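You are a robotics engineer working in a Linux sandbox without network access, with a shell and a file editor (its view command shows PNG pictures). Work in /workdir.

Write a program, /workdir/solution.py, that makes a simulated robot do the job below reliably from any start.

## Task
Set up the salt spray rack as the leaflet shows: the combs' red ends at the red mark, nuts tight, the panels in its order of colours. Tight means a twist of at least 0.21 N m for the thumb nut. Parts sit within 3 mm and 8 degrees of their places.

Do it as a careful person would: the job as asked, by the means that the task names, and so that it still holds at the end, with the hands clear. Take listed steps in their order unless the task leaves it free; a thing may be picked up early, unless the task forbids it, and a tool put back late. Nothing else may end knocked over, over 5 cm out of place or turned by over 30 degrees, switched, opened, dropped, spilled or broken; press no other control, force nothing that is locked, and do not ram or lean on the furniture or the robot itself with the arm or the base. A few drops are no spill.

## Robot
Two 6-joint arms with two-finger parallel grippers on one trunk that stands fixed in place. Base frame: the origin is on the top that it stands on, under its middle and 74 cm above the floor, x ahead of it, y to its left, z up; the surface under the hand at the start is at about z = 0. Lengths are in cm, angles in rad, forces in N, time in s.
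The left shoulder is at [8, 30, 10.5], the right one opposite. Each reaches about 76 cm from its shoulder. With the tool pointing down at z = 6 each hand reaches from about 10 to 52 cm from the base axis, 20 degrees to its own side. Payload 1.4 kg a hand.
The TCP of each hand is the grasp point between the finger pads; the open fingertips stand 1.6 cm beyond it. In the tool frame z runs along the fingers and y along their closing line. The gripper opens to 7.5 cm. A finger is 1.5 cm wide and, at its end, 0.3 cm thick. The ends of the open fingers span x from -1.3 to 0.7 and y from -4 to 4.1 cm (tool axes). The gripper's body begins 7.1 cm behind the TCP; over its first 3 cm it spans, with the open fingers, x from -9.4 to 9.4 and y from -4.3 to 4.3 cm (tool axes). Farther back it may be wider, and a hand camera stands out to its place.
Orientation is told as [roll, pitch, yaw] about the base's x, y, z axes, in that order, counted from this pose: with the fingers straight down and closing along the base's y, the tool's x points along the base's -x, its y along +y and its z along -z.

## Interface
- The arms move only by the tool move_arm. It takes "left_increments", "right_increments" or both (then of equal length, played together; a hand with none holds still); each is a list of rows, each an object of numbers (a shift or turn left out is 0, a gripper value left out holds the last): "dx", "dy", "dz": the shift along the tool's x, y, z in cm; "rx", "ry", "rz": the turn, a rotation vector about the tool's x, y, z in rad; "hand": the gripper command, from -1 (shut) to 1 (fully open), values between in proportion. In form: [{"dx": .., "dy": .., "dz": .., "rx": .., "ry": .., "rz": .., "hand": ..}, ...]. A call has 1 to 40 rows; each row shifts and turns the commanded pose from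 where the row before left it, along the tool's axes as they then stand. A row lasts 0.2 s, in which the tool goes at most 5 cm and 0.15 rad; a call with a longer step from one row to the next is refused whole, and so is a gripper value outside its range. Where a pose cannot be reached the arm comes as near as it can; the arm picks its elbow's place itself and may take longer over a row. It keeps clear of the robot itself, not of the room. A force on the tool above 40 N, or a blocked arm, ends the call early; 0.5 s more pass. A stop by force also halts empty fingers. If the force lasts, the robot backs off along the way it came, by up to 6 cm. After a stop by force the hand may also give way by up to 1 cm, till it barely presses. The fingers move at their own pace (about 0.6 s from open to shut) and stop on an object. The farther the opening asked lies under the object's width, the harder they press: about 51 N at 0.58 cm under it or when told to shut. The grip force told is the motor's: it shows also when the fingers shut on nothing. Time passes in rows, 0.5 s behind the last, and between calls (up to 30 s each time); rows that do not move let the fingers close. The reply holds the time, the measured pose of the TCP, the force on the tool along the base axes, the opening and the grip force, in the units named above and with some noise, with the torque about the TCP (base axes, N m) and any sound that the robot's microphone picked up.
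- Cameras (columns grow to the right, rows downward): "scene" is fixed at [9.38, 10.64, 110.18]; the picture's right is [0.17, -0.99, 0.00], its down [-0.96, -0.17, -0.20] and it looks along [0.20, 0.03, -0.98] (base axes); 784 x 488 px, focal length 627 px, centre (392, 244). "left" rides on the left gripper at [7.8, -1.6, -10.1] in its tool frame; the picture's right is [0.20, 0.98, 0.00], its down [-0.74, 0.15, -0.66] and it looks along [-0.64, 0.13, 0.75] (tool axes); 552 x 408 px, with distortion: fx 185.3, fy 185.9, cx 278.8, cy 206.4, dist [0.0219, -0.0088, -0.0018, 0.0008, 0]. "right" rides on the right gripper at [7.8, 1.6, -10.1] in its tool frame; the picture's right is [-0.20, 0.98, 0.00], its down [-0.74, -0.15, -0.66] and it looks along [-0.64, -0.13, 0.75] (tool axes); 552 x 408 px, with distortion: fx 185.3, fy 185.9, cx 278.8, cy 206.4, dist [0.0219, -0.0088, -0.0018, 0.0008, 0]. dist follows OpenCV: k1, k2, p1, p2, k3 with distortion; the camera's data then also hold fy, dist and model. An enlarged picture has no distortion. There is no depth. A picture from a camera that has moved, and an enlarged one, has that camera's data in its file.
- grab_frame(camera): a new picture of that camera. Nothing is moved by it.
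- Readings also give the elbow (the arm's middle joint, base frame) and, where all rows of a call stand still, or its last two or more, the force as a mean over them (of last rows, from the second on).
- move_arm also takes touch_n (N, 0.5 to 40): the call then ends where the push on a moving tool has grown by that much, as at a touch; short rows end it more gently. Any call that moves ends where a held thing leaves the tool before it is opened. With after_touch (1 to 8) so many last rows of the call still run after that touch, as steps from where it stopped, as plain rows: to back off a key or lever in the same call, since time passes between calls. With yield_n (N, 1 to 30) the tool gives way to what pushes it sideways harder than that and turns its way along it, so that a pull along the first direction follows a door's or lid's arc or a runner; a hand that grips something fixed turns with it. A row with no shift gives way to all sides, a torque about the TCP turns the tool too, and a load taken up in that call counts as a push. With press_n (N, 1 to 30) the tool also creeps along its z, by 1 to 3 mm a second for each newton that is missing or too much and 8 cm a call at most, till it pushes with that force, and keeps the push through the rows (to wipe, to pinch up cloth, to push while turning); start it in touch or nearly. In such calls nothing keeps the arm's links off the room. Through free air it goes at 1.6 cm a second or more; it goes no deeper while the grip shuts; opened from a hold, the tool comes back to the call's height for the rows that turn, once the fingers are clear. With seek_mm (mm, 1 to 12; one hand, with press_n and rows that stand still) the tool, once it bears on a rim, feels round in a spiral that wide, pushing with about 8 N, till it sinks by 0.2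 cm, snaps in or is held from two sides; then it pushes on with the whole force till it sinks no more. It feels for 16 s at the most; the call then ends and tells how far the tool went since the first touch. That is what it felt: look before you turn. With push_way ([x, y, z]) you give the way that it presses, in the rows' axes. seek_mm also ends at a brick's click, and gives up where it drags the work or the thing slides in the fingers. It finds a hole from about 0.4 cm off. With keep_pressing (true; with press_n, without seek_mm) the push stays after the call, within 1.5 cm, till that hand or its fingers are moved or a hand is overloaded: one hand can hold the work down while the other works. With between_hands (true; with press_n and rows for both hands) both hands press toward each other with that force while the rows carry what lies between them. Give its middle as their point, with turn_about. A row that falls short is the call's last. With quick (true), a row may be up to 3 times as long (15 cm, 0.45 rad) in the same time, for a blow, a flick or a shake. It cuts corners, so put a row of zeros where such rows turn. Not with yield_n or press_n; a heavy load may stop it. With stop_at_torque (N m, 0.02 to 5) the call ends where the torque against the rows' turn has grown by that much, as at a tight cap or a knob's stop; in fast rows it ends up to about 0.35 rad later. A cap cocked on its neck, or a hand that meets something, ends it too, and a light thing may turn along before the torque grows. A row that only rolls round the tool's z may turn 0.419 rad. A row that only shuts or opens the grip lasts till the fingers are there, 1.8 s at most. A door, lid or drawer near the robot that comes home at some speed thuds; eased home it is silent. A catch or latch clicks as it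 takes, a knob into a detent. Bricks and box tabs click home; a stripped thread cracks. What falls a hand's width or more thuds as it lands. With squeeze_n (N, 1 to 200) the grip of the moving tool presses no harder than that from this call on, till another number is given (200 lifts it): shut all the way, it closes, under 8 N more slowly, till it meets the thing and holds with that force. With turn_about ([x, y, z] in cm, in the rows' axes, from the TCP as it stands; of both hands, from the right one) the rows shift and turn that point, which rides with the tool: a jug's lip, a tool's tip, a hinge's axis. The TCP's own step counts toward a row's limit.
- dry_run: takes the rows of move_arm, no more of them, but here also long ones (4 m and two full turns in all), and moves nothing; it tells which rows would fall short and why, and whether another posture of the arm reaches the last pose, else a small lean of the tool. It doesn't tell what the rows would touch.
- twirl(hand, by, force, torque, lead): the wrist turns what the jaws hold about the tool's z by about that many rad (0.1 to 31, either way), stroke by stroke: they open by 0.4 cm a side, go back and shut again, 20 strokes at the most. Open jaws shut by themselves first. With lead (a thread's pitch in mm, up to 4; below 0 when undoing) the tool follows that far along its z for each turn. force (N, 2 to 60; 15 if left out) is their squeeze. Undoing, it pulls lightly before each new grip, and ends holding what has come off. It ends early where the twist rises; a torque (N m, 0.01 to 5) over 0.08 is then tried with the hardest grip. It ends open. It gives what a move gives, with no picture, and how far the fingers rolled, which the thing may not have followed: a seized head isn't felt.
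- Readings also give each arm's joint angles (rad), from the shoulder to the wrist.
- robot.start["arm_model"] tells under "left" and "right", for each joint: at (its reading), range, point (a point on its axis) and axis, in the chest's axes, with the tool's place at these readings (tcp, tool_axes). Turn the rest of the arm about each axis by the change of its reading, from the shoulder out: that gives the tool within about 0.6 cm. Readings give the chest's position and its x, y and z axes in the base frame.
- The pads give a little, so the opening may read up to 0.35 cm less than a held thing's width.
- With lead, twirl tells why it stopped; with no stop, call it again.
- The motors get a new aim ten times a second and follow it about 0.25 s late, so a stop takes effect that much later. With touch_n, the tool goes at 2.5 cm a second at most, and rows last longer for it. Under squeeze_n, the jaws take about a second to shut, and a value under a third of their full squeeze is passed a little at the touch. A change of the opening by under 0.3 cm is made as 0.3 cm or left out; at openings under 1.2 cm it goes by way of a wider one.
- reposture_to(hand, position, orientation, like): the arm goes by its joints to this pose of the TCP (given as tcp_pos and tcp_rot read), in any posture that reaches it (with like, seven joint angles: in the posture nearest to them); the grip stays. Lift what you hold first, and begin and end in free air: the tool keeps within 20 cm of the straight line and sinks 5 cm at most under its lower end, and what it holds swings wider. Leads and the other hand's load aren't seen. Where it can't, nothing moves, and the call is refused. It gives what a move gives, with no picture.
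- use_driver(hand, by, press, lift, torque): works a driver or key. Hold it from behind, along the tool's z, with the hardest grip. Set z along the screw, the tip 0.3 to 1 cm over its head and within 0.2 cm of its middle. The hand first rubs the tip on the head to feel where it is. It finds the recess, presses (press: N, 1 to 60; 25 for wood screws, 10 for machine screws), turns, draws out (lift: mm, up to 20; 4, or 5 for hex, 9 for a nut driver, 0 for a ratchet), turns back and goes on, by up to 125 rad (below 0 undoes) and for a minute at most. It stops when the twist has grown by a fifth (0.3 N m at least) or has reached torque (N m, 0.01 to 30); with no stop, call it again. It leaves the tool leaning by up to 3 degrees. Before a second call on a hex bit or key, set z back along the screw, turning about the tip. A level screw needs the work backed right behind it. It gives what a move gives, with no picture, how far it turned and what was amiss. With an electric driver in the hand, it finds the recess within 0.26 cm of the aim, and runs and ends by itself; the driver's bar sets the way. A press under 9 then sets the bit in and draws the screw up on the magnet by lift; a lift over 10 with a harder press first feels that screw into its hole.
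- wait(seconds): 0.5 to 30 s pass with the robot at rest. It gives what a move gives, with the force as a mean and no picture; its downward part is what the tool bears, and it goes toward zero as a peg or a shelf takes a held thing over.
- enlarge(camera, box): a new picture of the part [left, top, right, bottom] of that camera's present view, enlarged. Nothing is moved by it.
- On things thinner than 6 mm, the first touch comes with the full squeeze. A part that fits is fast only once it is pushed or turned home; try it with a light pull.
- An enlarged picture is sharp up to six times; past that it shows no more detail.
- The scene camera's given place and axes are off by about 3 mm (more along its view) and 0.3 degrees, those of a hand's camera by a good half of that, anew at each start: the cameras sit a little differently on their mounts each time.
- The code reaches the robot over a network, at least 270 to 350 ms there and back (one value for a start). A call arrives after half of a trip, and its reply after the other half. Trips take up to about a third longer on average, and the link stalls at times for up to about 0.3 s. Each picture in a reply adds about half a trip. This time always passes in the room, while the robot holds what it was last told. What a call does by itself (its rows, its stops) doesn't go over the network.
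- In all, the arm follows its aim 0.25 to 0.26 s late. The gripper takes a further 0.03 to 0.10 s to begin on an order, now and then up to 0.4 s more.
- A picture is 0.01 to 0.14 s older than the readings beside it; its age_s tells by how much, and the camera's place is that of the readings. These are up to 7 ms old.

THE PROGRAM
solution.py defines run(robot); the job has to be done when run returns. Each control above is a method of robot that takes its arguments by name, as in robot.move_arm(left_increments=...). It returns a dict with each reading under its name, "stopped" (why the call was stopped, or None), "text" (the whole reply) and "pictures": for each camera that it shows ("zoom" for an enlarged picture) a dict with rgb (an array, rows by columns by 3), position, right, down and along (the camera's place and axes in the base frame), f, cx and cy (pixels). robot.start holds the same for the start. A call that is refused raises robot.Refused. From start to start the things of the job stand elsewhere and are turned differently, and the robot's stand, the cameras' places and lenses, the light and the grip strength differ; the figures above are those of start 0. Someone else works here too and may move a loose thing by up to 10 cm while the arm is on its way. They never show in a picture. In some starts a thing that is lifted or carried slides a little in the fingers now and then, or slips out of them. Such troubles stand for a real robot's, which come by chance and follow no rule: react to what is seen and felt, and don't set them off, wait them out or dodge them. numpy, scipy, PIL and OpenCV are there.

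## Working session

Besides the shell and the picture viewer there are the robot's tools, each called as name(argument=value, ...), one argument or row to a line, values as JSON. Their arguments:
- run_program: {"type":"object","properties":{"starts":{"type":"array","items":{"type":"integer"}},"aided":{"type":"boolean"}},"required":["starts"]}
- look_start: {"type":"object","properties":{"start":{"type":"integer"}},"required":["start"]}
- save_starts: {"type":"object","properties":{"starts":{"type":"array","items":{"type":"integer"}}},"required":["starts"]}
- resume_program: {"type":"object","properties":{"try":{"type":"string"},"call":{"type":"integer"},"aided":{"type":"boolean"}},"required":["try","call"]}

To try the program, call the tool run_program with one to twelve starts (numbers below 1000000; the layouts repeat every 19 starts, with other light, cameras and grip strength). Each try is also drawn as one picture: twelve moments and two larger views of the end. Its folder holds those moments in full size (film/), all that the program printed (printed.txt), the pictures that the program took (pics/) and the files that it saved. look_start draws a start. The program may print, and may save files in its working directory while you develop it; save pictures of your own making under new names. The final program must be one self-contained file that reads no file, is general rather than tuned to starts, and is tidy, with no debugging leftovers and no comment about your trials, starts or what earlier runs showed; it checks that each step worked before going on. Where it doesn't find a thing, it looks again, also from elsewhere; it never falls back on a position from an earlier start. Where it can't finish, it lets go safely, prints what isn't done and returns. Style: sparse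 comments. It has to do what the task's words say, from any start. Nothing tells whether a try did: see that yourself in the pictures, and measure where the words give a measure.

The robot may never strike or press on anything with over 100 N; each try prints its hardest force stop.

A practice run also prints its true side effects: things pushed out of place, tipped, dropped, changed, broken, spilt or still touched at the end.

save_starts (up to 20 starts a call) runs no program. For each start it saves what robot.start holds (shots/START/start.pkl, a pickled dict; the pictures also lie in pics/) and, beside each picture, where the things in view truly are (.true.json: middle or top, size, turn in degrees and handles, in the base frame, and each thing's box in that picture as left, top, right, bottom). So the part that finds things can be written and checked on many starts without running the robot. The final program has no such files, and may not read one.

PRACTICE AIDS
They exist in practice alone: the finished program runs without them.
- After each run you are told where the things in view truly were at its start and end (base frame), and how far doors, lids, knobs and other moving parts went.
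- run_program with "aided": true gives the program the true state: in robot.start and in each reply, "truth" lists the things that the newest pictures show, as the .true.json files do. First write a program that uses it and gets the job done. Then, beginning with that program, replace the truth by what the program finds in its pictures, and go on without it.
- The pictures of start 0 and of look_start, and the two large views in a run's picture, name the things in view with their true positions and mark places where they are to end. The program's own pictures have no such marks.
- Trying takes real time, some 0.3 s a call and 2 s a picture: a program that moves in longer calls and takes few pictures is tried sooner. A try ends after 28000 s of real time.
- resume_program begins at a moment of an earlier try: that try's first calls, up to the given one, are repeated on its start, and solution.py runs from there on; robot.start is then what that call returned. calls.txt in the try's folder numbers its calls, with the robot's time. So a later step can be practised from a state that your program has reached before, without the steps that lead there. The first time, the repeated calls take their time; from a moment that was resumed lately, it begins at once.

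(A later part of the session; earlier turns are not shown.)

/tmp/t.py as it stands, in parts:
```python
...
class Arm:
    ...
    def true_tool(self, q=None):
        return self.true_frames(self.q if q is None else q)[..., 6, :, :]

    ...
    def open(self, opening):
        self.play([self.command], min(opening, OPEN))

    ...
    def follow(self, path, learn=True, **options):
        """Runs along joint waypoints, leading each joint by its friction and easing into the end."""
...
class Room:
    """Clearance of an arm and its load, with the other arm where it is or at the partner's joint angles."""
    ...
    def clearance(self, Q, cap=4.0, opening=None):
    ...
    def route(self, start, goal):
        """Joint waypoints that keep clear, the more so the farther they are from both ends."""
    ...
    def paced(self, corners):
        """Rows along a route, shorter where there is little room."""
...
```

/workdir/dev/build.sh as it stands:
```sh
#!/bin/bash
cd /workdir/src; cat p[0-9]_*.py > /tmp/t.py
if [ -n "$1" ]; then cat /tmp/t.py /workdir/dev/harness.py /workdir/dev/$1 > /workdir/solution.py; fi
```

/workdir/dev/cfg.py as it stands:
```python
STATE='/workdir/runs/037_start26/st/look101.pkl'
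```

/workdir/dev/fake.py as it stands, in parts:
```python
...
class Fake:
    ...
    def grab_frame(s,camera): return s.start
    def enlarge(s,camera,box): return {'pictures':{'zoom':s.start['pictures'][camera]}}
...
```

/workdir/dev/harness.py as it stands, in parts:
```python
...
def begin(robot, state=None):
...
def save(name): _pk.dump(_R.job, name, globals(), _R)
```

View /workdir/view/s.png

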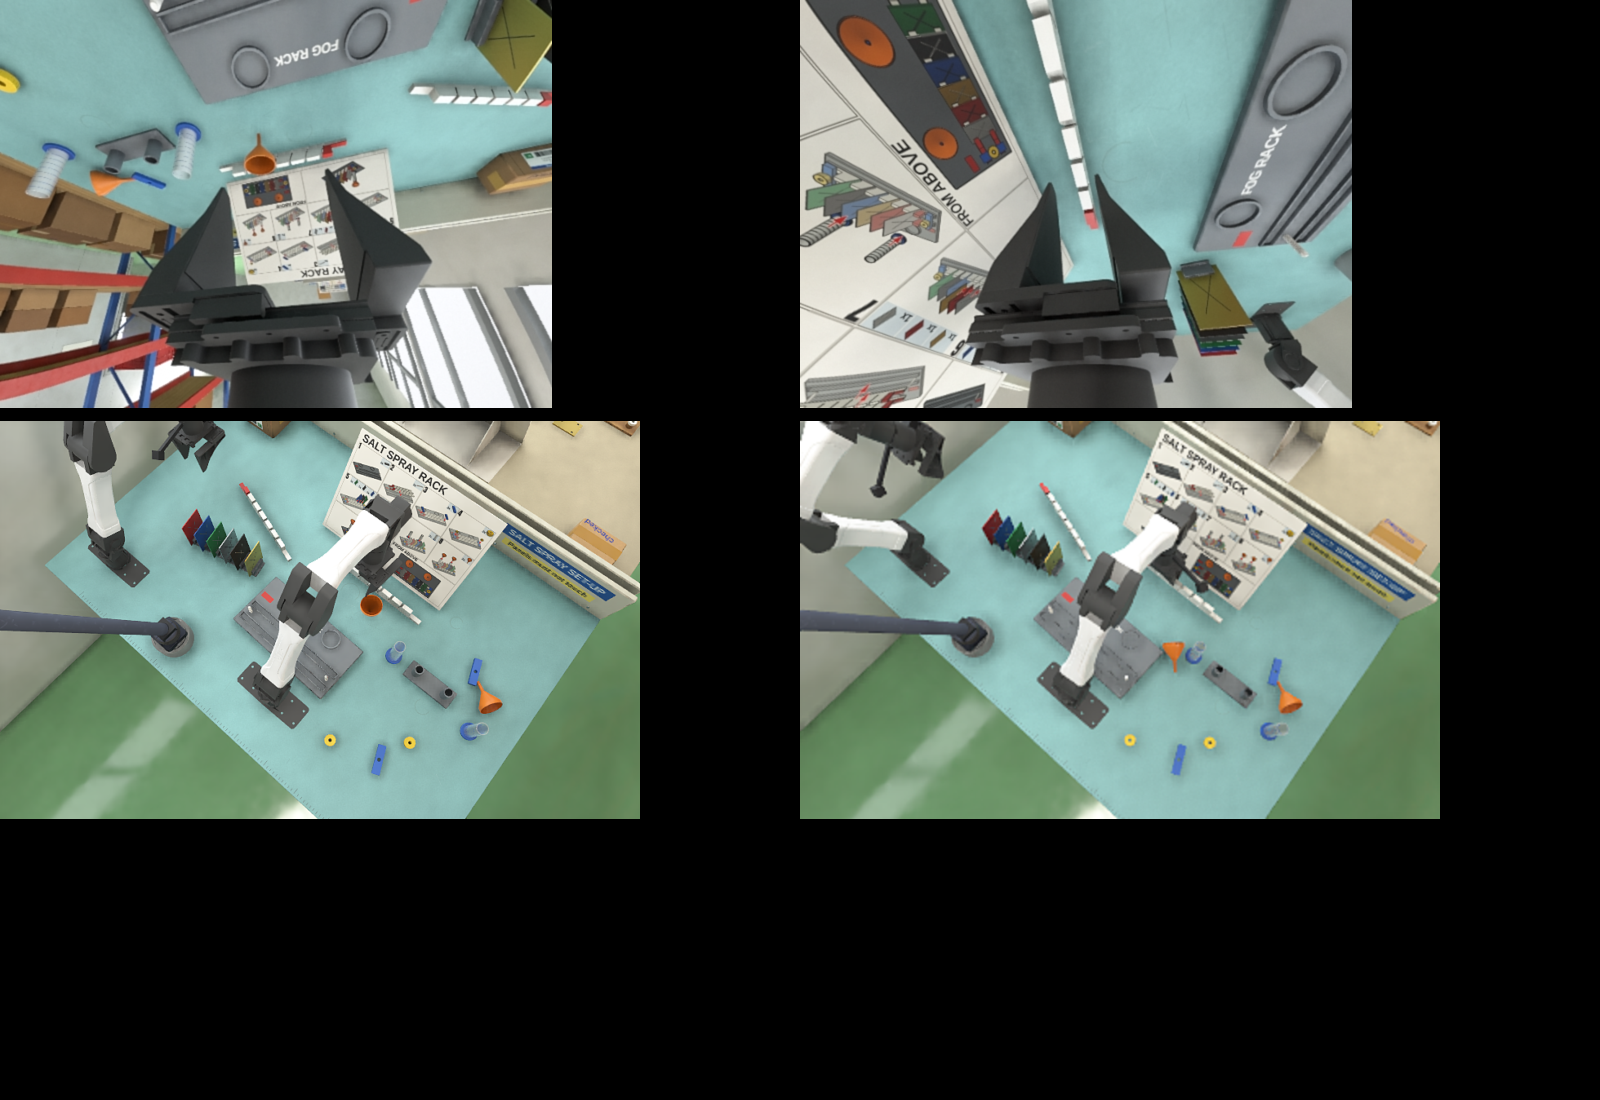

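```bash
cd /workdir/dev; echo STATE=None > cfg.py; cat > /workdir/solution.py <<'E'
def run(robot):
    robot.grab_frame(camera="scene")
    robot.wait(seconds=2)
    robot.grab_frame(camera="scene")
E
```

```text
(no output)
```

resume_program(
  try="037_start26",
  call=30,
)

```text
start 26: the program ran to its end; ended at 57 s after 3 calls; force stops 0; side effects: none; picture: runs/039_start26/film.png
truly, at the start (base frame, cm): rack base middle [22.1, -24.6, 2.5], turned -92.0 degrees; slotted comb middle [42.4, 6.2, 1.6], turned -109.0 degrees; clamp bar middle [44.8, -66.7, 0.5], turned -70.0 degrees; slotted comb middle [46.5, -32.7, 1.6], turned -91.0 degrees; clamp bar middle [11.1, -60.9, 0.5], turned -67.0 degrees; silver test panel middle [28.3, 5.5, 5.6], turned -79.0 degrees; red test panel middle [26.1, 17.3, 5.6], turned -79.0 degrees; gold test panel middle [29.7, -2.3, 5.6], turned -79.0 degrees; blue test panel middle [26.8, 13.4, 5.6], turned -79.0 degrees; black test panel middle [28.9, 1.9, 5.6], turned -79.0 degrees; green test panel middle [27.5, 9.5, 5.6], turned -79.0 degrees; fog cylinder middle [34.5, -47.8, 5.0], turned -109.0 degrees; fog funnel middle [39.3, -35.4, 3.9], turned -97.0 degrees; fog cylinder middle [31.2, -74.1, 5.0], turned -176.0 degrees; fog funnel middle [41.0, -71.7, 1.6], turned -55.0 degrees; thumb nut middle [6.8, -48.8, 0.8], turned 27.0 degrees
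truly, at the end (base frame, cm): rack base middle [22.1, -24.6, 2.5], turned -92.0 degrees; slotted comb middle [42.4, 6.2, 1.6], turned -109.0 degrees; clamp bar middle [44.8, -66.7, 0.5], turned -70.0 degrees; slotted comb middle [46.5, -32.7, 1.6], turned -91.0 degrees; clamp bar middle [11.1, -60.9, 0.5], turned -67.0 degrees; silver test panel middle [28.3, 5.5, 5.6], turned -79.0 degrees; red test panel middle [26.1, 17.3, 5.6], turned -79.0 degrees; gold test panel middle [29.7, -2.3, 5.6], turned -79.0 degrees; blue test panel middle [26.8, 13.4, 5.6], turned -79.0 degrees; black test panel middle [28.9, 1.9, 5.6], turned -79.0 degrees; green test panel middle [27.5, 9.5, 5.6], turned -79.0 degrees; fog cylinder middle [34.5, -47.8, 5.0], turned -109.0 degrees; fog funnel middle [30.3, -44.2, 1.7], turned -70.0 degrees; fog cylinder middle [31.2, -74.1, 5.0], turned -176.0 degrees; fog funnel middle [41.0, -71.7, 1.6], turned -55.0 degrees; thumb nut middle [6.8, -48.8, 0.8], turned 27.0 degrees
```

```bash
cd /workdir/dev; cat > e27.py <<'E'
def run(robot):
    job = begin(robot, '/workdir/runs/037_start26/st/look31.pkl')
    arm = job.arms[1]; goal = arm.q.copy()
    job2 = begin(robot, '/workdir/runs/037_start26/st/job27.pkl'); arm = job2.arms[1]
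    arm.open(3.2)
    room = Room(job2.world, arm)
    rows = room.paced(room.route(arm.q, goal))
    for i in range(0, len(rows), 2):
        arm.follow(rows[i:i+2], learn=False)
        r = robot.enlarge(camera='scene', box=[400, 120, 700, 307])
        cv2.imwrite(f'z{i:02d}.png', r['pictures']['zoom']['rgb'][..., ::-1])
        print(i, arm.true_tool()[:3, 3], room.clearance(arm.q))
E
./build.sh e27.py
```

```text
(no output)
```

resume_program(
  try="037_start26",
  call=27,
)

```text
start 26: the program ran to its end; ended at 66 s after 19 calls; force stops 0; side effects: none; picture: runs/040_start26/film.png
truly, at the start (base frame, cm): rack base middle [22.1, -24.6, 2.5], turned -92.0 degrees; slotted comb middle [42.4, 6.2, 1.6], turned -109.0 degrees; clamp bar middle [44.8, -66.7, 0.5], turned -70.0 degrees; slotted comb middle [46.5, -32.7, 1.6], turned -91.0 degrees; clamp bar middle [11.1, -60.9, 0.5], turned -67.0 degrees; silver test panel middle [28.3, 5.5, 5.6], turned -79.0 degrees; red test panel middle [26.1, 17.3, 5.6], turned -79.0 degrees; gold test panel middle [29.7, -2.3, 5.6], turned -79.0 degrees; blue test panel middle [26.8, 13.4, 5.6], turned -79.0 degrees; black test panel middle [28.9, 1.9, 5.6], turned -79.0 degrees; green test panel middle [27.5, 9.5, 5.6], turned -79.0 degrees; fog cylinder middle [34.5, -47.8, 5.0], turned -109.0 degrees; fog funnel middle [39.3, -35.4, 3.9], turned -97.0 degrees; fog cylinder middle [31.2, -74.1, 5.0], turned -176.0 degrees; fog funnel middle [41.0, -71.7, 1.6], turned -55.0 degrees; thumb nut middle [6.8, -48.8, 0.8], turned 27.0 degrees
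truly, at the end (base frame, cm): rack base middle [22.1, -24.6, 2.5], turned -92.0 degrees; slotted comb middle [42.4, 6.2, 1.6], turned -109.0 degrees; clamp bar middle [44.8, -66.7, 0.5], turned -70.0 degrees; slotted comb middle [46.5, -32.7, 1.6], turned -91.0 degrees; clamp bar middle [11.1, -60.9, 0.5], turned -67.0 degrees; silver test panel middle [28.3, 5.5, 5.6], turned -79.0 degrees; red test panel middle [26.1, 17.3, 5.6], turned -79.0 degrees; gold test panel middle [29.7, -2.3, 5.6], turned -79.0 degrees; blue test panel middle [26.8, 13.4, 5.6], turned -79.0 degrees; black test panel middle [28.9, 1.9, 5.6], turned -79.0 degrees; green test panel middle [27.5, 9.5, 5.6], turned -79.0 degrees; fog cylinder middle [34.5, -47.8, 5.0], turned -109.0 degrees; fog funnel middle [30.3, -44.2, 1.7], turned -70.0 degrees; fog cylinder middle [31.2, -74.1, 5.0], turned -176.0 degrees; fog funnel middle [41.0, -71.7, 1.6], turned -55.0 degrees; thumb nut middle [6.8, -48.8, 0.8], turned 27.0 degrees
0 [ 26.56 -29.76  23.12] [4.]
2 [ 31.59 -30.51  21.94] [4.]
4 [ 36.97 -30.53  19.79] [4.]
6 [ 39.94 -30.26  18.25] [4.]
8 [ 43.63 -30.62  14.06] [4.]
10 [ 45.99 -30.47  10.17] [3.36]
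```

```bash
cd /workdir/runs/040_start26; python -c "
from PIL import Image
import glob
fs=sorted(glob.glob('z*.png'))
W=Image.new('RGB',(1500,640))
for k,n in enumerate(fs):
    i=Image.open(n).convert('RGB'); i.thumbnail((500,320));W.paste(i,(500*(k%3),320*(k//3)))
W.save('/workdir/view/s.png')"
```

```text
(no output)
```

View /workdir/view/s.png

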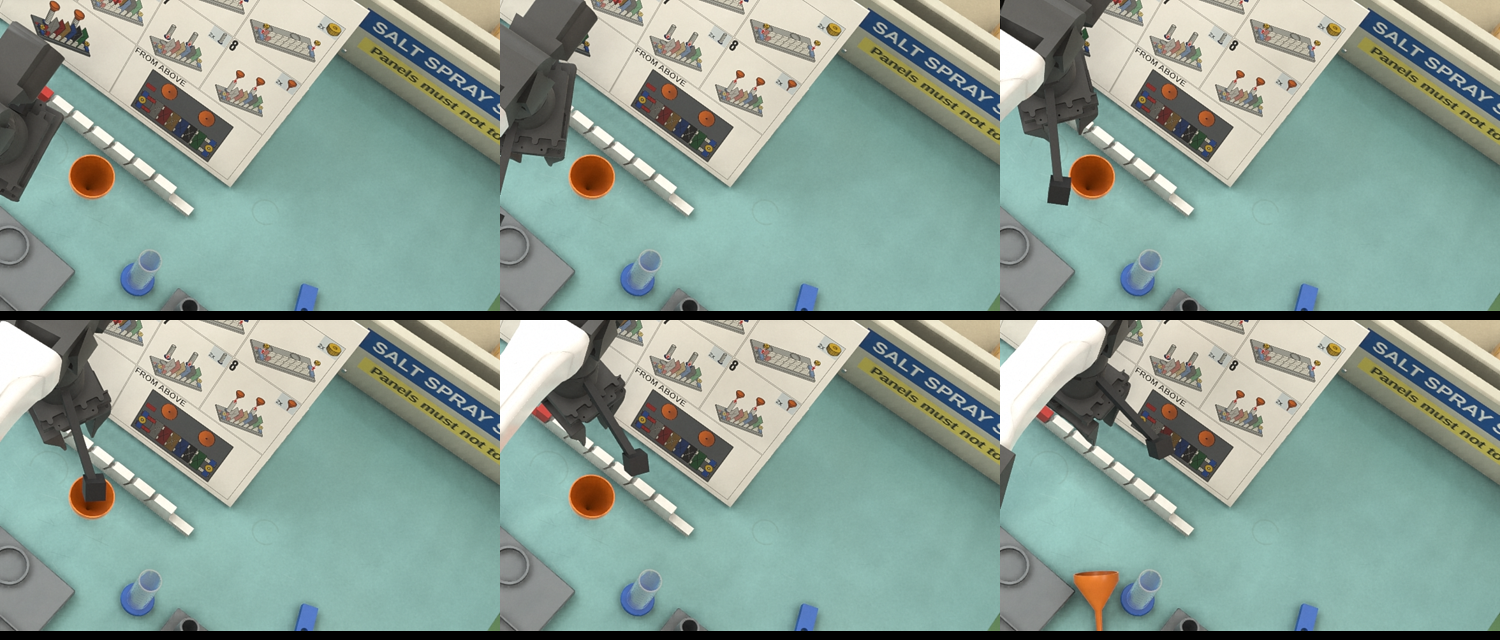

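```bash
cd /workdir; cat src/p2*
```

```text
# ---------------------------------------------------------------- shapes

LIGHTER, DARKER, PLAIN, SOLID, WHITE, DARK, RED, BLUE, YELLOW, ORANGE, PAINT = range(-2, 9)
PLATE = 1.4
GROOVES = (-1.5, -5.9)
STUD_X, STUD_Y, STUD_TOP = 13.8, -3.7, 4.9
RING_X, RING_Y = 7.5, 5.1
LEAN = 20 * DEG
SLOTS = -10.0 + 3.5 * np.arange(6)
BLOCK_SLOTS = -10.0 + 4.0 * np.arange(6)
PAGE = shift(z=0.3) @ rx(60 * DEG)


def box(x0, x1, y0, y1, z0, z1):
    return np.array(list(itertools.product((x0, x1), (y0, y1), (z0, z1))), float)


def rectangle(x0, x1, y0, y1, z):
    return np.array([(x0, y0, z), (x1, y0, z), (x1, y1, z), (x0, y1, z)], float)


def circle(r, z, centre=(0, 0), n=32):
    t = np.arange(n) * 2 * np.pi / n
    r = r * (1 + 3.3 / n ** 2)
    return np.c_[centre[0] + r * np.cos(t), centre[1] + r * np.sin(t), np.full(n, z)]


def lathe(profile, centre=(0, 0), n=32):
    return np.vstack([circle(r, z, centre, n) for r, z in profile])


def grid(xs, ys, zs):
    return np.array(list(itertools.product(xs, ys, zs)), float)


class Shape:
    """Convex solids for contact and occlusion, edges for fitting, coloured spots for finding."""

    def __init__(self, name, count=1):
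        self.name, self.count = name, count
        self.solids, self.corners = [], []
        self.edges, self.spots, self.balls = np.zeros((0, 17)), np.zeros((0, 5)), np.zeros((0, 4))
        self.round, self.lift, self.patches = False, 0.015, []
        self.rests = [np.eye(4)]
        self.twins = [np.eye(4)]

    @property
    def feet(self):
        corners = np.vstack(self.corners)
        return corners[corners[:, 2] < corners[:, 2].min() + 0.01]

    def edge(self, a, b, n1, n2, crease, colour, inward):
        self.edges = np.vstack([self.edges, np.r_[a, b, n1, n2, crease, colour, inward]])

    def solid(self, V, colour=None, crease=0.9, above=-9.0):
        hull = ConvexHull(V)
        self.solids.append(np.unique(hull.equations.round(4), axis=0))
        self.corners.append(V[hull.vertices])
        for f, neighbours in enumerate(hull.neighbors if colour is not None else []):
            for k, g in enumerate(neighbours):
                n1, n2 = hull.equations[[f, g], :3]
                a, b = V[np.delete(hull.simplices[f], k)]
                if g > f and n1 @ n2 < 0.9999 and max(a[2], b[2]) > above:
                    self.edge(a, b, n1, n2, n1 @ n2 < crease, colour, -n1 - n2)

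    def outline(self, P, colour=PLAIN, normal=UP):
        for a, b in zip(P, np.roll(P, -1, 0)):
            self.edge(a, b, normal, np.zeros(3), 1, colour, P.mean(0) - (a + b) / 2)

    def spot(self, P, colour, weight):
        self.spots = np.vstack([self.spots, np.c_[P, np.full(len(P), colour), np.full(len(P), weight / len(P))]])

    def ball(self, P, radius):
        self.balls = np.vstack([self.balls, np.c_[P, np.full(len(P), radius)]])


def make_base():
    s = Shape("base")
    s.solid(np.vstack([box(-16.2, 16.2, -8.5, 8.5, 0.22, PLATE - 0.22), box(-15.98, 15.98, -8.28, 8.28, 0, PLATE)]),
            SOLID, crease=-1)
    s.outline(rectangle(-15.3, -11.7, 1.5, 3.1, PLATE), RED)
    for y in GROOVES:
        s.outline(rectangle(-15.14, 15.14, y - 0.74, y + 0.74, PLATE + 0.5))
        s.solid(box(-15.35, 15.35, y - 0.955, y + 0.955, PLATE, PLATE + 0.5), PLAIN)
    for k in (-1, 1):
        for r, inside in ((2.28, DARKER), (2.63, LIGHTER)):
            s.outline(circle(r, PLATE + 0.53, (k * RING_X, RING_Y)), inside)
        s.solid(lathe([(2.6, PLATE), (2.6, PLATE + 0.25)], (k * RING_X, RING_Y), 12))
        s.solid(lathe([(0.39, PLATE), (0.39, STUD_TOP - 0.12), (0.29, STUD_TOP)], (k * STUD_X, STUD_Y), 16), WHITE,
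                crease=-1, above=PLATE + 0.1)
    s.anchor, s.colour, s.pitch = np.array([-13.5, 2.3, PLATE]), RED, 4 * DEG
    s.spot(grid(np.linspace(-15, 15, 8), np.linspace(-7.5, 7.5, 4), [PLATE]), SOLID, 0.7)
    s.spot(grid((-14.5, -13.5, -12.5), [2.3], [PLATE]), RED, 0.3)
    s.spot(np.vstack([grid(np.linspace(-15, 15, 6), (-10, 10), [0.5]), grid((-17.7, 17.7), (-6, 0, 6), [0.5])]),
           SOLID, -0.6)
    return s


def make_comb():
    s = Shape("comb", 2)
    profile = [(-15, 0), (-15, 1), (-11.6, 1), (-11.6, 3.2)]
    for x in SLOTS:
        mouth, throat = x + 2.4 * np.tan(LEAN), x + 2.0 * np.tan(LEAN)
        profile += [(mouth - 0.35, 3.2), (throat - 0.15, 2.8), (x - 0.15, 0.8), (x + 0.15, 0.8), (throat + 0.15, 2.8),
                    (mouth + 0.35, 3.2)]
    P = np.array([(x, 0, z) for x, z in profile + [(11.6, 3.2), (11.6, 1), (15, 1), (15, 0)]], float)
    across = np.array([0, 0.6, 0])
    normals = np.cross(unit(np.roll(P, -1, 0) - P), [0, 1, 0])
    for a, b, n, before in zip(P, np.roll(P, -1, 0), normals, np.roll(normals, 1, 0)):
        in_slot = max(abs(a[0]), abs(b[0])) < 11 and min(a[2], b[2]) < 3
        colour = RED if max(a[0], b[0]) < -9.4 and min(a[2], b[2]) > 0.9 else WHITE if min(a[2], b[2]) > 0.9 else PLAIN
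        for k in (-1, 1):
            s.edge(a + k * across, b + k * across, n, k * unit(across), 1, PLAIN if in_slot else colour, -n - k * across)
        if abs(a[0]) > 11 or a[2] > 3:
            s.edge(a - across, a + across, n, before, 1, PLAIN, -n - before)
    s.solid(box(-15, 15, -0.6, 0.6, 0, 1))
    s.solid(box(-11.6, 11.6, -0.6, 0.6, 0, 3.2))
    s.anchor, s.colour, s.pitch = np.array([-10.6, 0, 2.6]), RED, 1.5 * DEG
    s.spot(np.array([(-14, 0, 0.9), (-12.7, 0, 0.9), (-10.6, 0, 2.2), (-10.6, 0, 3.1)]), RED, 0.35)
    s.spot(np.vstack([grid(SLOTS + 2.6, [0], [3.2]), [(13.5, 0, 1)]]), WHITE, 0.35)
    s.spot(grid(np.linspace(-8, 14, 8), [0], [0.9]), SOLID, 0.3)
    s.spot(grid(np.linspace(-12, 12, 7), (-3.5, 3.5), [1.6]), WHITE, -0.4)
    s.spot(np.array([(-17, 0, 1), (-11, -3.5, 1.6), (-11, 3.5, 1.6), (-6, 0, 2)]), RED, -0.3)
    s.ball(grid(np.linspace(-14.5, 14.5, 30), [0], [0.55]), 0.6)
    s.ball(grid(np.linspace(-11, 11, 23), [0], [2.6]), 0.7)
    s.rests += [shift(z=0.6) @ rx(k * np.pi / 2) for k in (-1, 1)]
    return s


def make_bar():
    s = Shape("bar", 2)
    s.solid(box(-0.98, 0.98, -3.58, 3.58, -0.48, 0.48), BLUE)
    for k in (-1, 1):
        s.outline(circle(0.467, 0.5 * k, n=16), normal=k * UP)
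    s.anchor, s.colour, s.pitch = np.zeros(3), BLUE, 10 * DEG
    s.spot(grid((-0.6, 0.6), (-3.1, -1.2, 1.2, 3.1), [0.2]), BLUE, 1)
    s.spot(np.vstack([grid((-2.2, 2.2), (-3, -1, 1, 3), [0]), grid([0], (-4.8, 4.8), [0])]), BLUE, -0.8)
    s.ball(grid((-0.5, 0.5), np.linspace(-3.1, 3.1, 8), [0]), 0.55)
    s.rests = [shift(z=0.5), shift(z=1.0) @ ry(np.pi / 2)]
    s.twins = [np.eye(4), rx(np.pi), ry(np.pi), rz(np.pi)]
    return s


def make_nut():
    s = Shape("nut", 2)
    s.solid(lathe([(1.4, 0.6), (1.4, 1.6)]), YELLOW)
    s.solid(lathe([(0.9, 0), (0.9, 0.6)]), YELLOW)
    s.outline(circle(0.43, 1.6, n=16))
    s.outline(circle(0.43, 0, n=16), normal=-UP)
    s.anchor, s.colour, s.pitch, s.round = np.array([0, 0, 1.1]), YELLOW, 20 * DEG, True
    s.spot(lathe([(1.0, 0.9), (1.0, 1.4)], n=6), YELLOW, 1)
    s.spot(circle(2.8, 1.0, n=8), YELLOW, -0.9)
    s.ball(circle(0.85, 1.1, n=8), 0.6)
    s.ball(circle(0.5, 0.4, n=5), 0.42)
    s.rests += [shift(z=1.6) @ rx(np.pi), shift(z=1.4) @ rx(np.pi / 2)]
    return s


def make_cylinder():
    s = Shape("cylinder", 2)
    s.solid(lathe([(2.2, 0), (2.2, 0.6), (2.1, 0.7)]), BLUE, crease=-1)
    s.solid(lathe([(1.45, 0.7), (1.45, 10)]), SOLID, above=1)
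    s.outline(circle(1.25, 10), DARKER)
    s.outline(circle(1.45, 0.71))
    s.anchor, s.colour, s.pitch, s.round = np.array([0, 0, 0.4]), BLUE, 10 * DEG, True
    s.spot(circle(1.8, 0.4, n=10), BLUE, 0.8)
    s.spot(grid([0], [0], np.linspace(3, 9.5, 5)), SOLID, 0.3)
    s.spot(circle(3.6, 0.4, n=10), BLUE, -0.7)
    s.ball(circle(1.75, 0.42, n=14), 0.5)
    s.ball(grid([0], [0], np.linspace(1.6, 8.8, 7)), 1.6)
    s.rests += [shift(z=2.195) @ rx(np.pi / 2 + np.arctan(0.75 / 9.4))]
    return s


def make_funnel():
    s = Shape("funnel", 2)
    s.solid(lathe([(0.43, 3.0), (2.9, 7.0), (2.9, 7.8)]), ORANGE, crease=-1, above=3.1)
    s.solid(lathe([(0.35, 0), (0.43, 3.0)], n=16), ORANGE, crease=-1)
    s.outline(circle(2.9, 7.8), ORANGE)
    s.outline(circle(2.75, 7.8), DARKER)
    s.anchor, s.colour, s.pitch, s.round = np.array([0, 0, 6.3]), ORANGE, 10 * DEG, True
    s.spot(lathe([(2.5, 7.4), (1.5, 5.3)], n=8), ORANGE, 0.75)
    s.spot(grid([0], [0], (0.5, 1.5, 2.5, 3.5)), ORANGE, 0.25)
    s.spot(np.vstack([lathe([(4.2, 7.6), (3.4, 3.0)], n=8)]), ORANGE, -0.6)
    s.ball(circle(2.35, 7.3, n=14), 0.65)
    s.ball(np.array([(0, 0, 5.9)]), 1.9)
    s.ball(np.array([(0, 0, 4.3)]), 1.1)
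    s.ball(grid([0], [0], np.linspace(0.4, 3, 5)), 0.45)
    s.rests += [shift(z=0.33) @ rx(np.pi / 2 - np.arctan(2.55 / 7)), shift(z=7.8) @ rx(np.pi)]
    s.lift = 0.4
    return s


def make_panel():
    s = Shape("panel", 6)
    s.solid(box(-0.1, 0.1, -3.5, 3.5, 0, 10), SOLID)
    s.anchor, s.colour, s.pitch = np.array([0, 0, 5.0]), SOLID, 8 * DEG
    s.spot(grid([0], (-3, -1, 1, 3), np.linspace(0.5, 9.5, 5)), SOLID, 1)
    s.spot(np.vstack([grid([0], (-4.3, 4.3), (1, 4, 6, 9)), grid([0], (-2, 2), (-0.8, 10.8))]), SOLID, -0.8)
    s.ball(grid([0], np.linspace(-3.25, 3.25, 8), np.linspace(0.25, 9.75, 11)), 0.3)
    s.rests = [shift(z=0.1) @ ry(np.pi / 2)]
    s.twins = [np.eye(4), rz(np.pi)]
    s.patches = [grid([0], np.linspace(-3, 3, 9), np.linspace(3.5, 9.4, 9))]
    return s


def make_block(filled=()):
    s = Shape("block")
    s.solid(box(-11.5, 11.5, -2.5, 2.5, 0, 0.6), SOLID, above=0.1)
    for x in BLOCK_SLOTS:
        s.solid(box(x - 0.93, x + 0.93, -2.5, 2.5, 0, 2.6), PLAIN, above=1)
    s.anchor, s.colour, s.pitch = np.array([-10, 0, 2.0]), SOLID, 4 * DEG
    s.spot(grid(np.linspace(-11, 11, 8), (-1.8, 1.8), [0.8]), SOLID, 0.4 if filled else 1)
    s.spot(np.vstack([grid(BLOCK_SLOTS, (-5, 5), [0.5]), grid((-13.5, 13.5), (-2, 2), [0.5])]), SOLID, -0.3 if filled else -0.8)
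    for x in filled:
        s.solid(box(x - 0.1, x + 0.1, -3.5, 3.5, 0.6, 10.6), SOLID)
        s.spot(grid([x], (-2.7, 0, 2.7), (6, 9.7)), PAINT, 0.5 / len(filled))
        s.spot(grid([x], (-2.7, 0, 2.7), (6, 9.7)), SOLID, 0.4 / len(filled))
        s.spot(grid([x], (-5, 5), [10]), SOLID, -0.25 / len(filled))
    if len(filled) == len(BLOCK_SLOTS):
        s.anchor, s.colour = np.array([-10, 0, 8.0]), PAINT
    return s


def make_stand():
    s = Shape("stand")
    s.solid(box(-7, 7, -2.5, 2.5, 0, 0.8), SOLID)
    for x in (-4.5, 4.5):
        s.solid(lathe([(1.2, 0.8), (1.2, 4.8)], (x, 0), 20), PLAIN, above=1)
        s.outline(circle(0.92, 4.8, (x, 0), 20), DARK)
    s.anchor, s.colour, s.pitch = np.array([0, 0, 0.8]), SOLID, 8 * DEG
    s.spot(grid(np.linspace(-6.4, 6.4, 6), (-1.9, 1.9), [0.6]), SOLID, 0.75)
    s.spot(grid((-4.5, 4.5), [0], [4.8]), DARK, 0.25)
    s.spot(np.vstack([grid((-6, -2, 2, 6), (-3.9, 3.9), [0.4]), grid((-8.4, 8.4), (-1.5, 1.5), [0.4])]), SOLID, -0.8)
    return s


def make_leaflet():
    s = Shape("leaflet")
    facing = PAGE[:3, 2]
    s.solid(apply(PAGE, box(-21, 21, 0, 29.7, -0.5, -0.05)))
    s.solid(box(-21, 21, 0.6, 15, 0, 0.4))
    s.solid(np.vstack([apply(PAGE, box(-14, 14, 0, 29.7, -0.3, -0.05)), rectangle(-14, 14, 0.3, 15, 0)]))
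    s.outline(apply(PAGE, rectangle(-21, 21, 0, 29.7, 0)), WHITE, facing)
    s.outline(apply(PAGE, rectangle(3.5, 16.5, 1.07, 7.82, 0)), DARK, facing)
    for u in (7.0, 13.0):
        s.outline(apply(PAGE, circle(1.13, 0, (u, 6.47), 16)), ORANGE, facing)
    s.anchor, s.colour, s.pitch = apply(PAGE, np.array([[7.0, 6.47, 0]]))[0], ORANGE, 3 * DEG
    s.spot(apply(PAGE, grid((7, 13), [6.47], [0])), ORANGE, 0.4)
    s.spot(apply(PAGE, grid((4.3, 10, 15.7), (5, 7.2), [0])), DARK, 0.3)
    s.spot(apply(PAGE, grid((-17, -2, 1.7, 18.5), (2, 7), [0])), WHITE, 0.3)
    s.spot(apply(PAGE, grid((-23, 23), (2, 8), [0])), WHITE, -0.2)
    s.patches = [apply(PAGE, grid(u + np.linspace(-0.25, 0.35, 4), np.linspace(1.8, 4.15, 9), [0]))
                 for u in 6.7 + 1.41 * np.arange(6)]
    return s


def make_finger():
    """One finger, its pad in the plane y = 0; rows hold z, back x, front x and thickness."""
    s = Shape("finger")
    rows = [(1.65, -0.8, 0.7, 0.3), (0.7, -1.5, 0.75, 0.5), (-0.3, -2.3, 0.8, 0.75), (-1.5, -3.4, 0.9, 1.1),
            (-2.8, -4.5, 1.0, 1.6), (-4.3, -6.5, 1.1, 2.0), (-5.6, -10, 1.2, 2.4)]
    s.solid(np.vstack([box(x0, x1, 0, t, z, z) for z, x0, x1, t in rows]))
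    for z, x0, x1, t in rows:
        r = t / 2
        xs = np.linspace(x0 + r, x1 - r, int((x1 - x0) / max(0.55, 1.5 * r)) + 1)
        s.ball(grid(xs, [r], [min(z, 1.65 - r)]), r)
    return s


def make_palm():
    s = Shape("palm")
    s.solid(box(-9.6, 1.2, -4.4, 4.4, -8.8, -5.8))
    s.solid(lathe([(3.0, -8.8), (3.0, -19)], (-4.4, 0), 12))
    return s


BASE, COMB, BAR, NUT, CYLINDER, FUNNEL = make_base(), make_comb(), make_bar(), make_nut(), make_cylinder(), make_funnel()
PANEL, BLOCK, STAND, LEAFLET, FINGER, PALM = make_panel(), make_block(), make_stand(), make_leaflet(), make_finger(), make_palm()
MIRROR = np.diag([1.0, -1, 1, 1])
SEATS = {COMB: shift(0, GROOVES, PLATE), BAR: shift([-STUD_X, STUD_X], STUD_Y, PLATE + 1.5),
         NUT: shift([-STUD_X, STUD_X], STUD_Y, STUD_TOP - 0.8),
         CYLINDER: shift([-RING_X, RING_X], RING_Y, PLATE), FUNNEL: shift([-RING_X, RING_X], RING_Y, PLATE + 5.68)}


def line_of_balls(link, a, b, n, radius):
    return np.c_[np.linspace(a, b, n), np.full(n, radius), np.full(n, link)]


def arm_balls(side, opening):
    """Rows of x, y, z, radius and the number of the frame that carries the ball."""
    finger = np.c_[FINGER.balls + [0, opening / 2, 0, 0], np.full(len(FINGER.balls), 6)]
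    palm = [line_of_balls(6, (-8.2, y, -7.4), (-0.2, y, -7.4), 4, 1.9) for y in (-3, 0, 3)]
    return np.vstack([finger, finger * [1, -1, 1, 1, 1], *palm,
                      line_of_balls(6, (-4.4, 0, -10.5), (-4.4, 0, -17), 3, 3.8),
                      line_of_balls(6, (0, -0.5 * side, -11.8), (6, -1.4 * side, -11.8), 3, 1.4),
                      line_of_balls(6, (8.8, -1.7 * side, -11), (8.8, -1.7 * side, -11), 1, 2.5),
                      line_of_balls(4, (0, 0, 0), (0, 0, 7.4), 3, 4.8),
                      line_of_balls(2, (0, 0, 0), (3, 0, 6), 2, 5.0),
                      line_of_balls(2, (7, 0, 6), (21, 0, 6), 4, 4.3),
                      line_of_balls(1, (0, 0, 6), (0, 0, 22), 6, 4.0)])
```

```bash
cd /workdir; sed -n 1,215p src/p3*
```

```text
# ---------------------------------------------------------------- pictures

TABLE_TINT = np.array([-0.26, -0.01])


class Lens:
    def __init__(self, data):
        self.size = np.array(np.shape(data["rgb"])[1::-1])
        self.focal = np.array([data["f"], data.get("fy", data["f"])])
        self.centre = np.array([data["cx"], data["cy"]])
        self.distortion = data.get("dist")
        left, _, right = np.linalg.svd(np.c_[data["right"], data["down"], data["along"]])
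        self.given = shift(*data["position"])
        self.given[:3, :3] = left @ right

    def pixels(self, X):
        p = X[..., :2] / np.maximum(X[..., 2:], 0.5)
        if self.distortion is not None:
            k1, k2, p1, p2, _ = self.distortion
            x, y = p[..., 0], p[..., 1]
            r2 = np.minimum(x * x + y * y, 5)
            g = 1 + k1 * r2 + k2 * r2 * r2
            p = np.stack([x * g + 2 * p1 * x * y + p2 * (r2 + 2 * x * x),
                          y * g + p1 * (r2 + 2 * y * y) + 2 * p2 * x * y], -1)
        return p * self.focal + self.centre

    def shows(self, U, border=3):
        return ((U > border) & (U < self.size - border)).all(-1)

    def may_show(self, X):
        U = self.pixels(X[X[:, 2] > 1])
        return len(U) > 0 and (U.max(0) > 0).all() and (U.min(0) < self.size).all()


class Picture(Lens):
    def __init__(self, data, eye):
        super().__init__(data)
        self.eye, self.rgb = eye, np.asarray(data["rgb"])
        L = np.log(cv2.GaussianBlur(self.rgb.astype(np.float32), (0, 0), 0.6) + 20)
        self.shades = np.dstack([L.mean(2), 1.3 * (L[..., 0] - L[..., 1]), L[..., 2] - L[..., 1]])
        self.sort_colours()

    def sort_colours(self):
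        """Maps of how well each pixel fits each colour, with the table as white balance."""
        L = np.log(cv2.GaussianBlur(self.rgb.astype(np.float32), (0, 0), 0.8) + 10)
        u, v, light = L[..., 0] - L[..., 1], L[..., 2] - L[..., 1], L[..., 1]
        table = (u < -0.14) & (u > -0.45) & (v - u > 0.13) & (np.abs(v) < 0.15) & (light > 4.2)
        if table.mean() > 0.06:
            self.eye.cast = np.array([np.median(u[table]), np.median(v[table])]) - TABLE_TINT
        level = np.median(light[table]) if table.mean() > 0.02 else np.percentile(light, 60) + 0.25
        u, v, light = u - self.eye.cast[0], v - self.eye.cast[1], light - level
        self.tints = np.dstack([u, v, light])
        table = ramp(u, -0.09, -0.19) * ramp(np.abs(v), 0.25, 0.12) * ramp(light, -1.3, -0.8)
        red = ramp(u, 0.15, 0.4) * ramp(v + 0.4 * u, -0.1, 0.08)
        blue = ramp(v, 0.16, 0.33) * ramp(u, 0.1, -0.1)
        yellow = ramp(v, -0.25, -0.5) * ramp(u, -0.27, -0.12) * ramp(u + 0.3 * v, 0.14, 0.02)
        orange = ramp(v + 0.4 * u, 0, -0.2) * ramp(u + 0.3 * v, 0.1, 0.25)
        green = ramp(u, -0.15, -0.3) * ramp(v, -0.15, -0.28)
        white = ramp(np.hypot(u + 0.03, v + 0.03), 0.24, 0.15) * ramp(light, -0.3, -0.05)
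        paint = np.maximum.reduce([red, blue, yellow, green])
        self.maps = np.stack([0 * u, 1 - table, white, ramp(light, -0.55, -0.95), red, blue, yellow, orange, paint])
        self.maps = self.maps.astype(np.float32)

    def sample(self, maps, colour, U):
        I = np.clip(U, 0, self.size - 1).astype(int)
        return maps[colour, I[..., 1], I[..., 0]]

    def tint(self, X, cover):
        """The colour at some points and a 1, both weighted by the pixels that show them."""
        X = X[(X[:, 2] > 2) & self.shows(self.pixels(X))]
        I = self.pixels(X[~cover.hides(X)]).astype(int)
        pixels = len(np.unique(I // 2, axis=0))
        return np.r_[np.median(self.tints[I[:, 1], I[:, 0]], 0), 1] * pixels if pixels > 4 else np.zeros(4)

    def steps(self, U, N, reach, coarse=1, colour=PLAIN):
        """Strength of a change of colour along each normal, at every half (coarse) pixel."""
        shades = cv2.GaussianBlur(self.shades, (0, 0), 0.5 * coarse) if coarse > 1 else self.shades
        s = np.arange(-reach - 1, reach + 1.01, 0.5) * coarse
        along, total = np.c_[N[:, 1], -N[:, 0]], 0
        for k in (-1.2, 0, 1.2):
            Q = (U[:, None] + s[:, None] * N[:, None] + k * along[:, None] - 0.5).astype(np.float32)
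            total = total + cv2.remap(shades, Q[..., 0], Q[..., 1], cv2.INTER_LINEAR, borderMode=cv2.BORDER_REPLICATE) / 3
        change = total[:, 3:-1] - total[:, 1:-3]
        inward = np.reshape(np.select([colour == LIGHTER, colour == DARKER], [1, -1], 0), (-1, 1))
        return norm(change, axis=2) * np.where(inward * change[..., 0] < 0, 0.05, 1)


def pierced(X, eye, solids, margin):
    """Which of the points cannot be seen from the eye."""
    hit = np.zeros(len(X), bool)
    for S in solids:
        a, b = X @ S[:, :3].T + S[:, 3] - margin, (eye - X) @ S[:, :3].T
        t = -a / np.where(np.abs(b) < 1e-9, 1e-9, b)
        enter, leave = np.where(b < -1e-9, t, 0).max(1), np.where(b >= -1e-9, t, 1).min(1)
        hit |= np.maximum(enter, 0) < np.minimum(leave, 1)
    return hit


def near_rays(X, centres, radii):
    t = np.clip(X @ centres.T / (X * X).sum(1)[:, None], 0, 1)
    return norm(t[..., None] * X[:, None] - centres, axis=2) < radii


class Cover:
    """What may hide a point from a camera: shapes and balls, in the camera's frame."""

    def __init__(self, shapes, balls):
        self.shapes, self.balls = shapes, balls
        bounds = [np.vstack(shape.corners) for shape, _, _ in shapes]
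        self.centres = np.array([apply(M, (V.max(0) + V.min(0))[None] / 2)[0] for V, (_, M, _) in zip(bounds, shapes)])
        self.radii = np.array([norm(np.ptp(V, axis=0)) / 2 + 1 for V in bounds])

    def hides(self, X):
        hit = near_rays(X, self.balls[:, :3], self.balls[:, 3]).any(1)
        if self.shapes:
            for close, (shape, M, margin) in zip(near_rays(X, self.centres, self.radii).T, self.shapes):
                close = close & ~hit
                if close.any():
                    back = inv(M)
                    hit[close] = pierced(apply(back, X[close]), back[:3, 3], shape.solids, margin)
        return hit


class Contour:
    """Points on the visible edges of a shape with the pose M in a picture's camera frame."""

    def __init__(self, picture, shape, M, cover):
        eye, E = inv(M)[:3, 3], shape.edges
        front1, front2 = (((eye - E[:, :3]) * E[:, k:k + 3]).sum(1) > 0 for k in (6, 9))
        keep = np.where(E[:, 12] > 0, front1 | front2, front1 != front2)
        E, colour = E[keep], np.where(front1 & front2, PLAIN, E[:, 13])[keep].astype(int)
        a, d = E[:, :3], E[:, 3:6] - E[:, :3]
        sight = a + d / 2 - eye
        count = norm(np.cross(d, sight), axis=1) / np.maximum((sight ** 2).sum(1), 25) * picture.focal[0]
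        count /= np.clip(count.sum() / 150, 1.2, 3)
        ends = np.r_[0, np.cumsum(np.minimum(count, 400))]
        u = np.arange(0.5, ends[-1])
        i = np.searchsorted(ends, u) - 1
        X = a[i] + d[i] * ((u - ends[i]) / (ends[i + 1] - ends[i]))[:, None]
        Y = apply(M, X)
        ok = (Y[:, 2] > 2) & picture.shows(picture.pixels(Y), 4)
        ok[ok] = ~pierced(X[ok], eye, shape.solids, -0.03)
        self.whole = ok.sum()
        ok[ok] = ~cover.hides(Y[ok])
        ok[np.flatnonzero(ok)[RNG.permutation(ok.sum())[900:]]] = False
        self.X, self.Y, i = X[ok], Y[ok], i[ok]
        self.U, self.colour, self.edge = picture.pixels(self.Y), colour[i], np.flatnonzero(keep)[i]
        T = unit(picture.pixels(apply(M, self.X + 0.01 * unit(d[i]))) - self.U)
        N = np.c_[-T[:, 1], T[:, 0]]
        inward = picture.pixels(apply(M, self.X + 0.01 * E[i, 14:17])) - self.U
        self.N = N * np.where((inward * N).sum(1) < 0, -1, 1)[:, None]


def pixel_jacobian(picture, M, X):
    U = picture.pixels(apply(M, X))
    return np.stack([(picture.pixels(apply(M @ twist(1e-4 * e), X)) - U) * 1e4 for e in np.eye(6)], 2)


def align(picture, U, N, colour, J, C):
    """The twist, within the spread C, that best puts outlines around their colours."""
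    used = np.flatnonzero(colour > 0)
    if len(used) < 8:
        return np.zeros(6)
    used = RNG.permutation(used)[:250]
    U, N, colour, root = U[used], N[used], colour[used], np.linalg.cholesky(C)
    J = (J[used] @ root).astype(np.float32)
    weight = 1 / np.sqrt(np.bincount(colour)[colour])
    weight /= weight.sum()
    width = np.median(np.sqrt((J ** 2).sum((1, 2)) / 2))
    Z = np.vstack([np.zeros(6), RNG.normal(size=(1200, 6)) * 1.2])
    maps, scale = picture.maps.copy(), 1.0
    while True:
        blur = max(1.2, 0.4 * width * scale)
        for c in np.unique(colour):
            maps[c] = cv2.blur(cv2.blur(picture.maps[c], (int(1.2 * blur) * 2 + 1,) * 2), (int(blur) * 2 + 1,) * 2)
        Q = U + (Z.astype(np.float32) @ J.reshape(-1, 6).T).reshape(len(Z), -1, 2)
        contrast = picture.sample(maps, colour, Q + blur * N) - picture.sample(maps, colour, Q - blur * N)
        best = Z[np.argsort(0.002 * (Z * Z).sum(1) - contrast @ weight)[:16]]
        if width * scale < 1.0:
            return root @ best[0]
        scale *= 0.65
        Z = np.vstack([best, np.repeat(best, 24, 0) + RNG.normal(size=(384, 6)) * scale * 0.65])


def nearest_steps(strength, expected, window):
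    s = (np.arange(strength.shape[1]) - strength.shape[1] // 2) * 0.5
    peak = np.zeros(strength.shape, bool)
    peak[:, 1:-1] = (strength[:, 1:-1] >= strength[:, :-2]) & (strength[:, 1:-1] > strength[:, 2:])
    score = peak * strength / (strength + 0.05) * np.exp(-0.5 * ((s - expected[:, None]) / window) ** 2)
    j, rows = np.clip(score.argmax(1), 1, len(s) - 2), np.arange(len(strength))
    a, b, c = strength[rows, j - 1], strength[rows, j], strength[rows, j + 1]
    offset = s[j] + 0.25 * np.clip((a - c) / np.minimum(a - 2 * b + c, -1e-6), -1, 1)
    return offset, np.where(score[rows, j] > 0.02, (b / (b + 0.04)) ** 2, 0)


class Fit:
    """A shape's pose in a picture, sought within the spread C around M; quality is the share of edges met."""

    def __init__(self, picture, shape, M, C, cover, coarse=0):
        self.M, self.quality, self.contrast, self.points = M, 0.0, 0.0, 0
        total, prior = np.zeros(7), block_diag(inv(C), 0)
        blur = np.diag([0] * 6 + [1 / 0.3 ** 2])  # blur moves all edges in or out alike
        for window, scale in [(0, 1)] + [(2.5, coarse)] * (coarse > 0) + [(2.5, 1), (1.5, 1), (1.0, 1)]:
            c = Contour(picture, shape, self.M, cover)
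            if len(c.X) < 15:
                return
            J = pixel_jacobian(picture, self.M, c.X)
            if shape.round:
                J[..., 5] = 0
            if window == 0:
                d = align(picture, c.U, c.N, c.colour, J, C)
            else:
                J = np.c_[(J * c.N[..., None]).sum(1) / scale, np.ones(len(J))]
                strength = picture.steps(c.U, c.N, 7, scale, c.colour)
```

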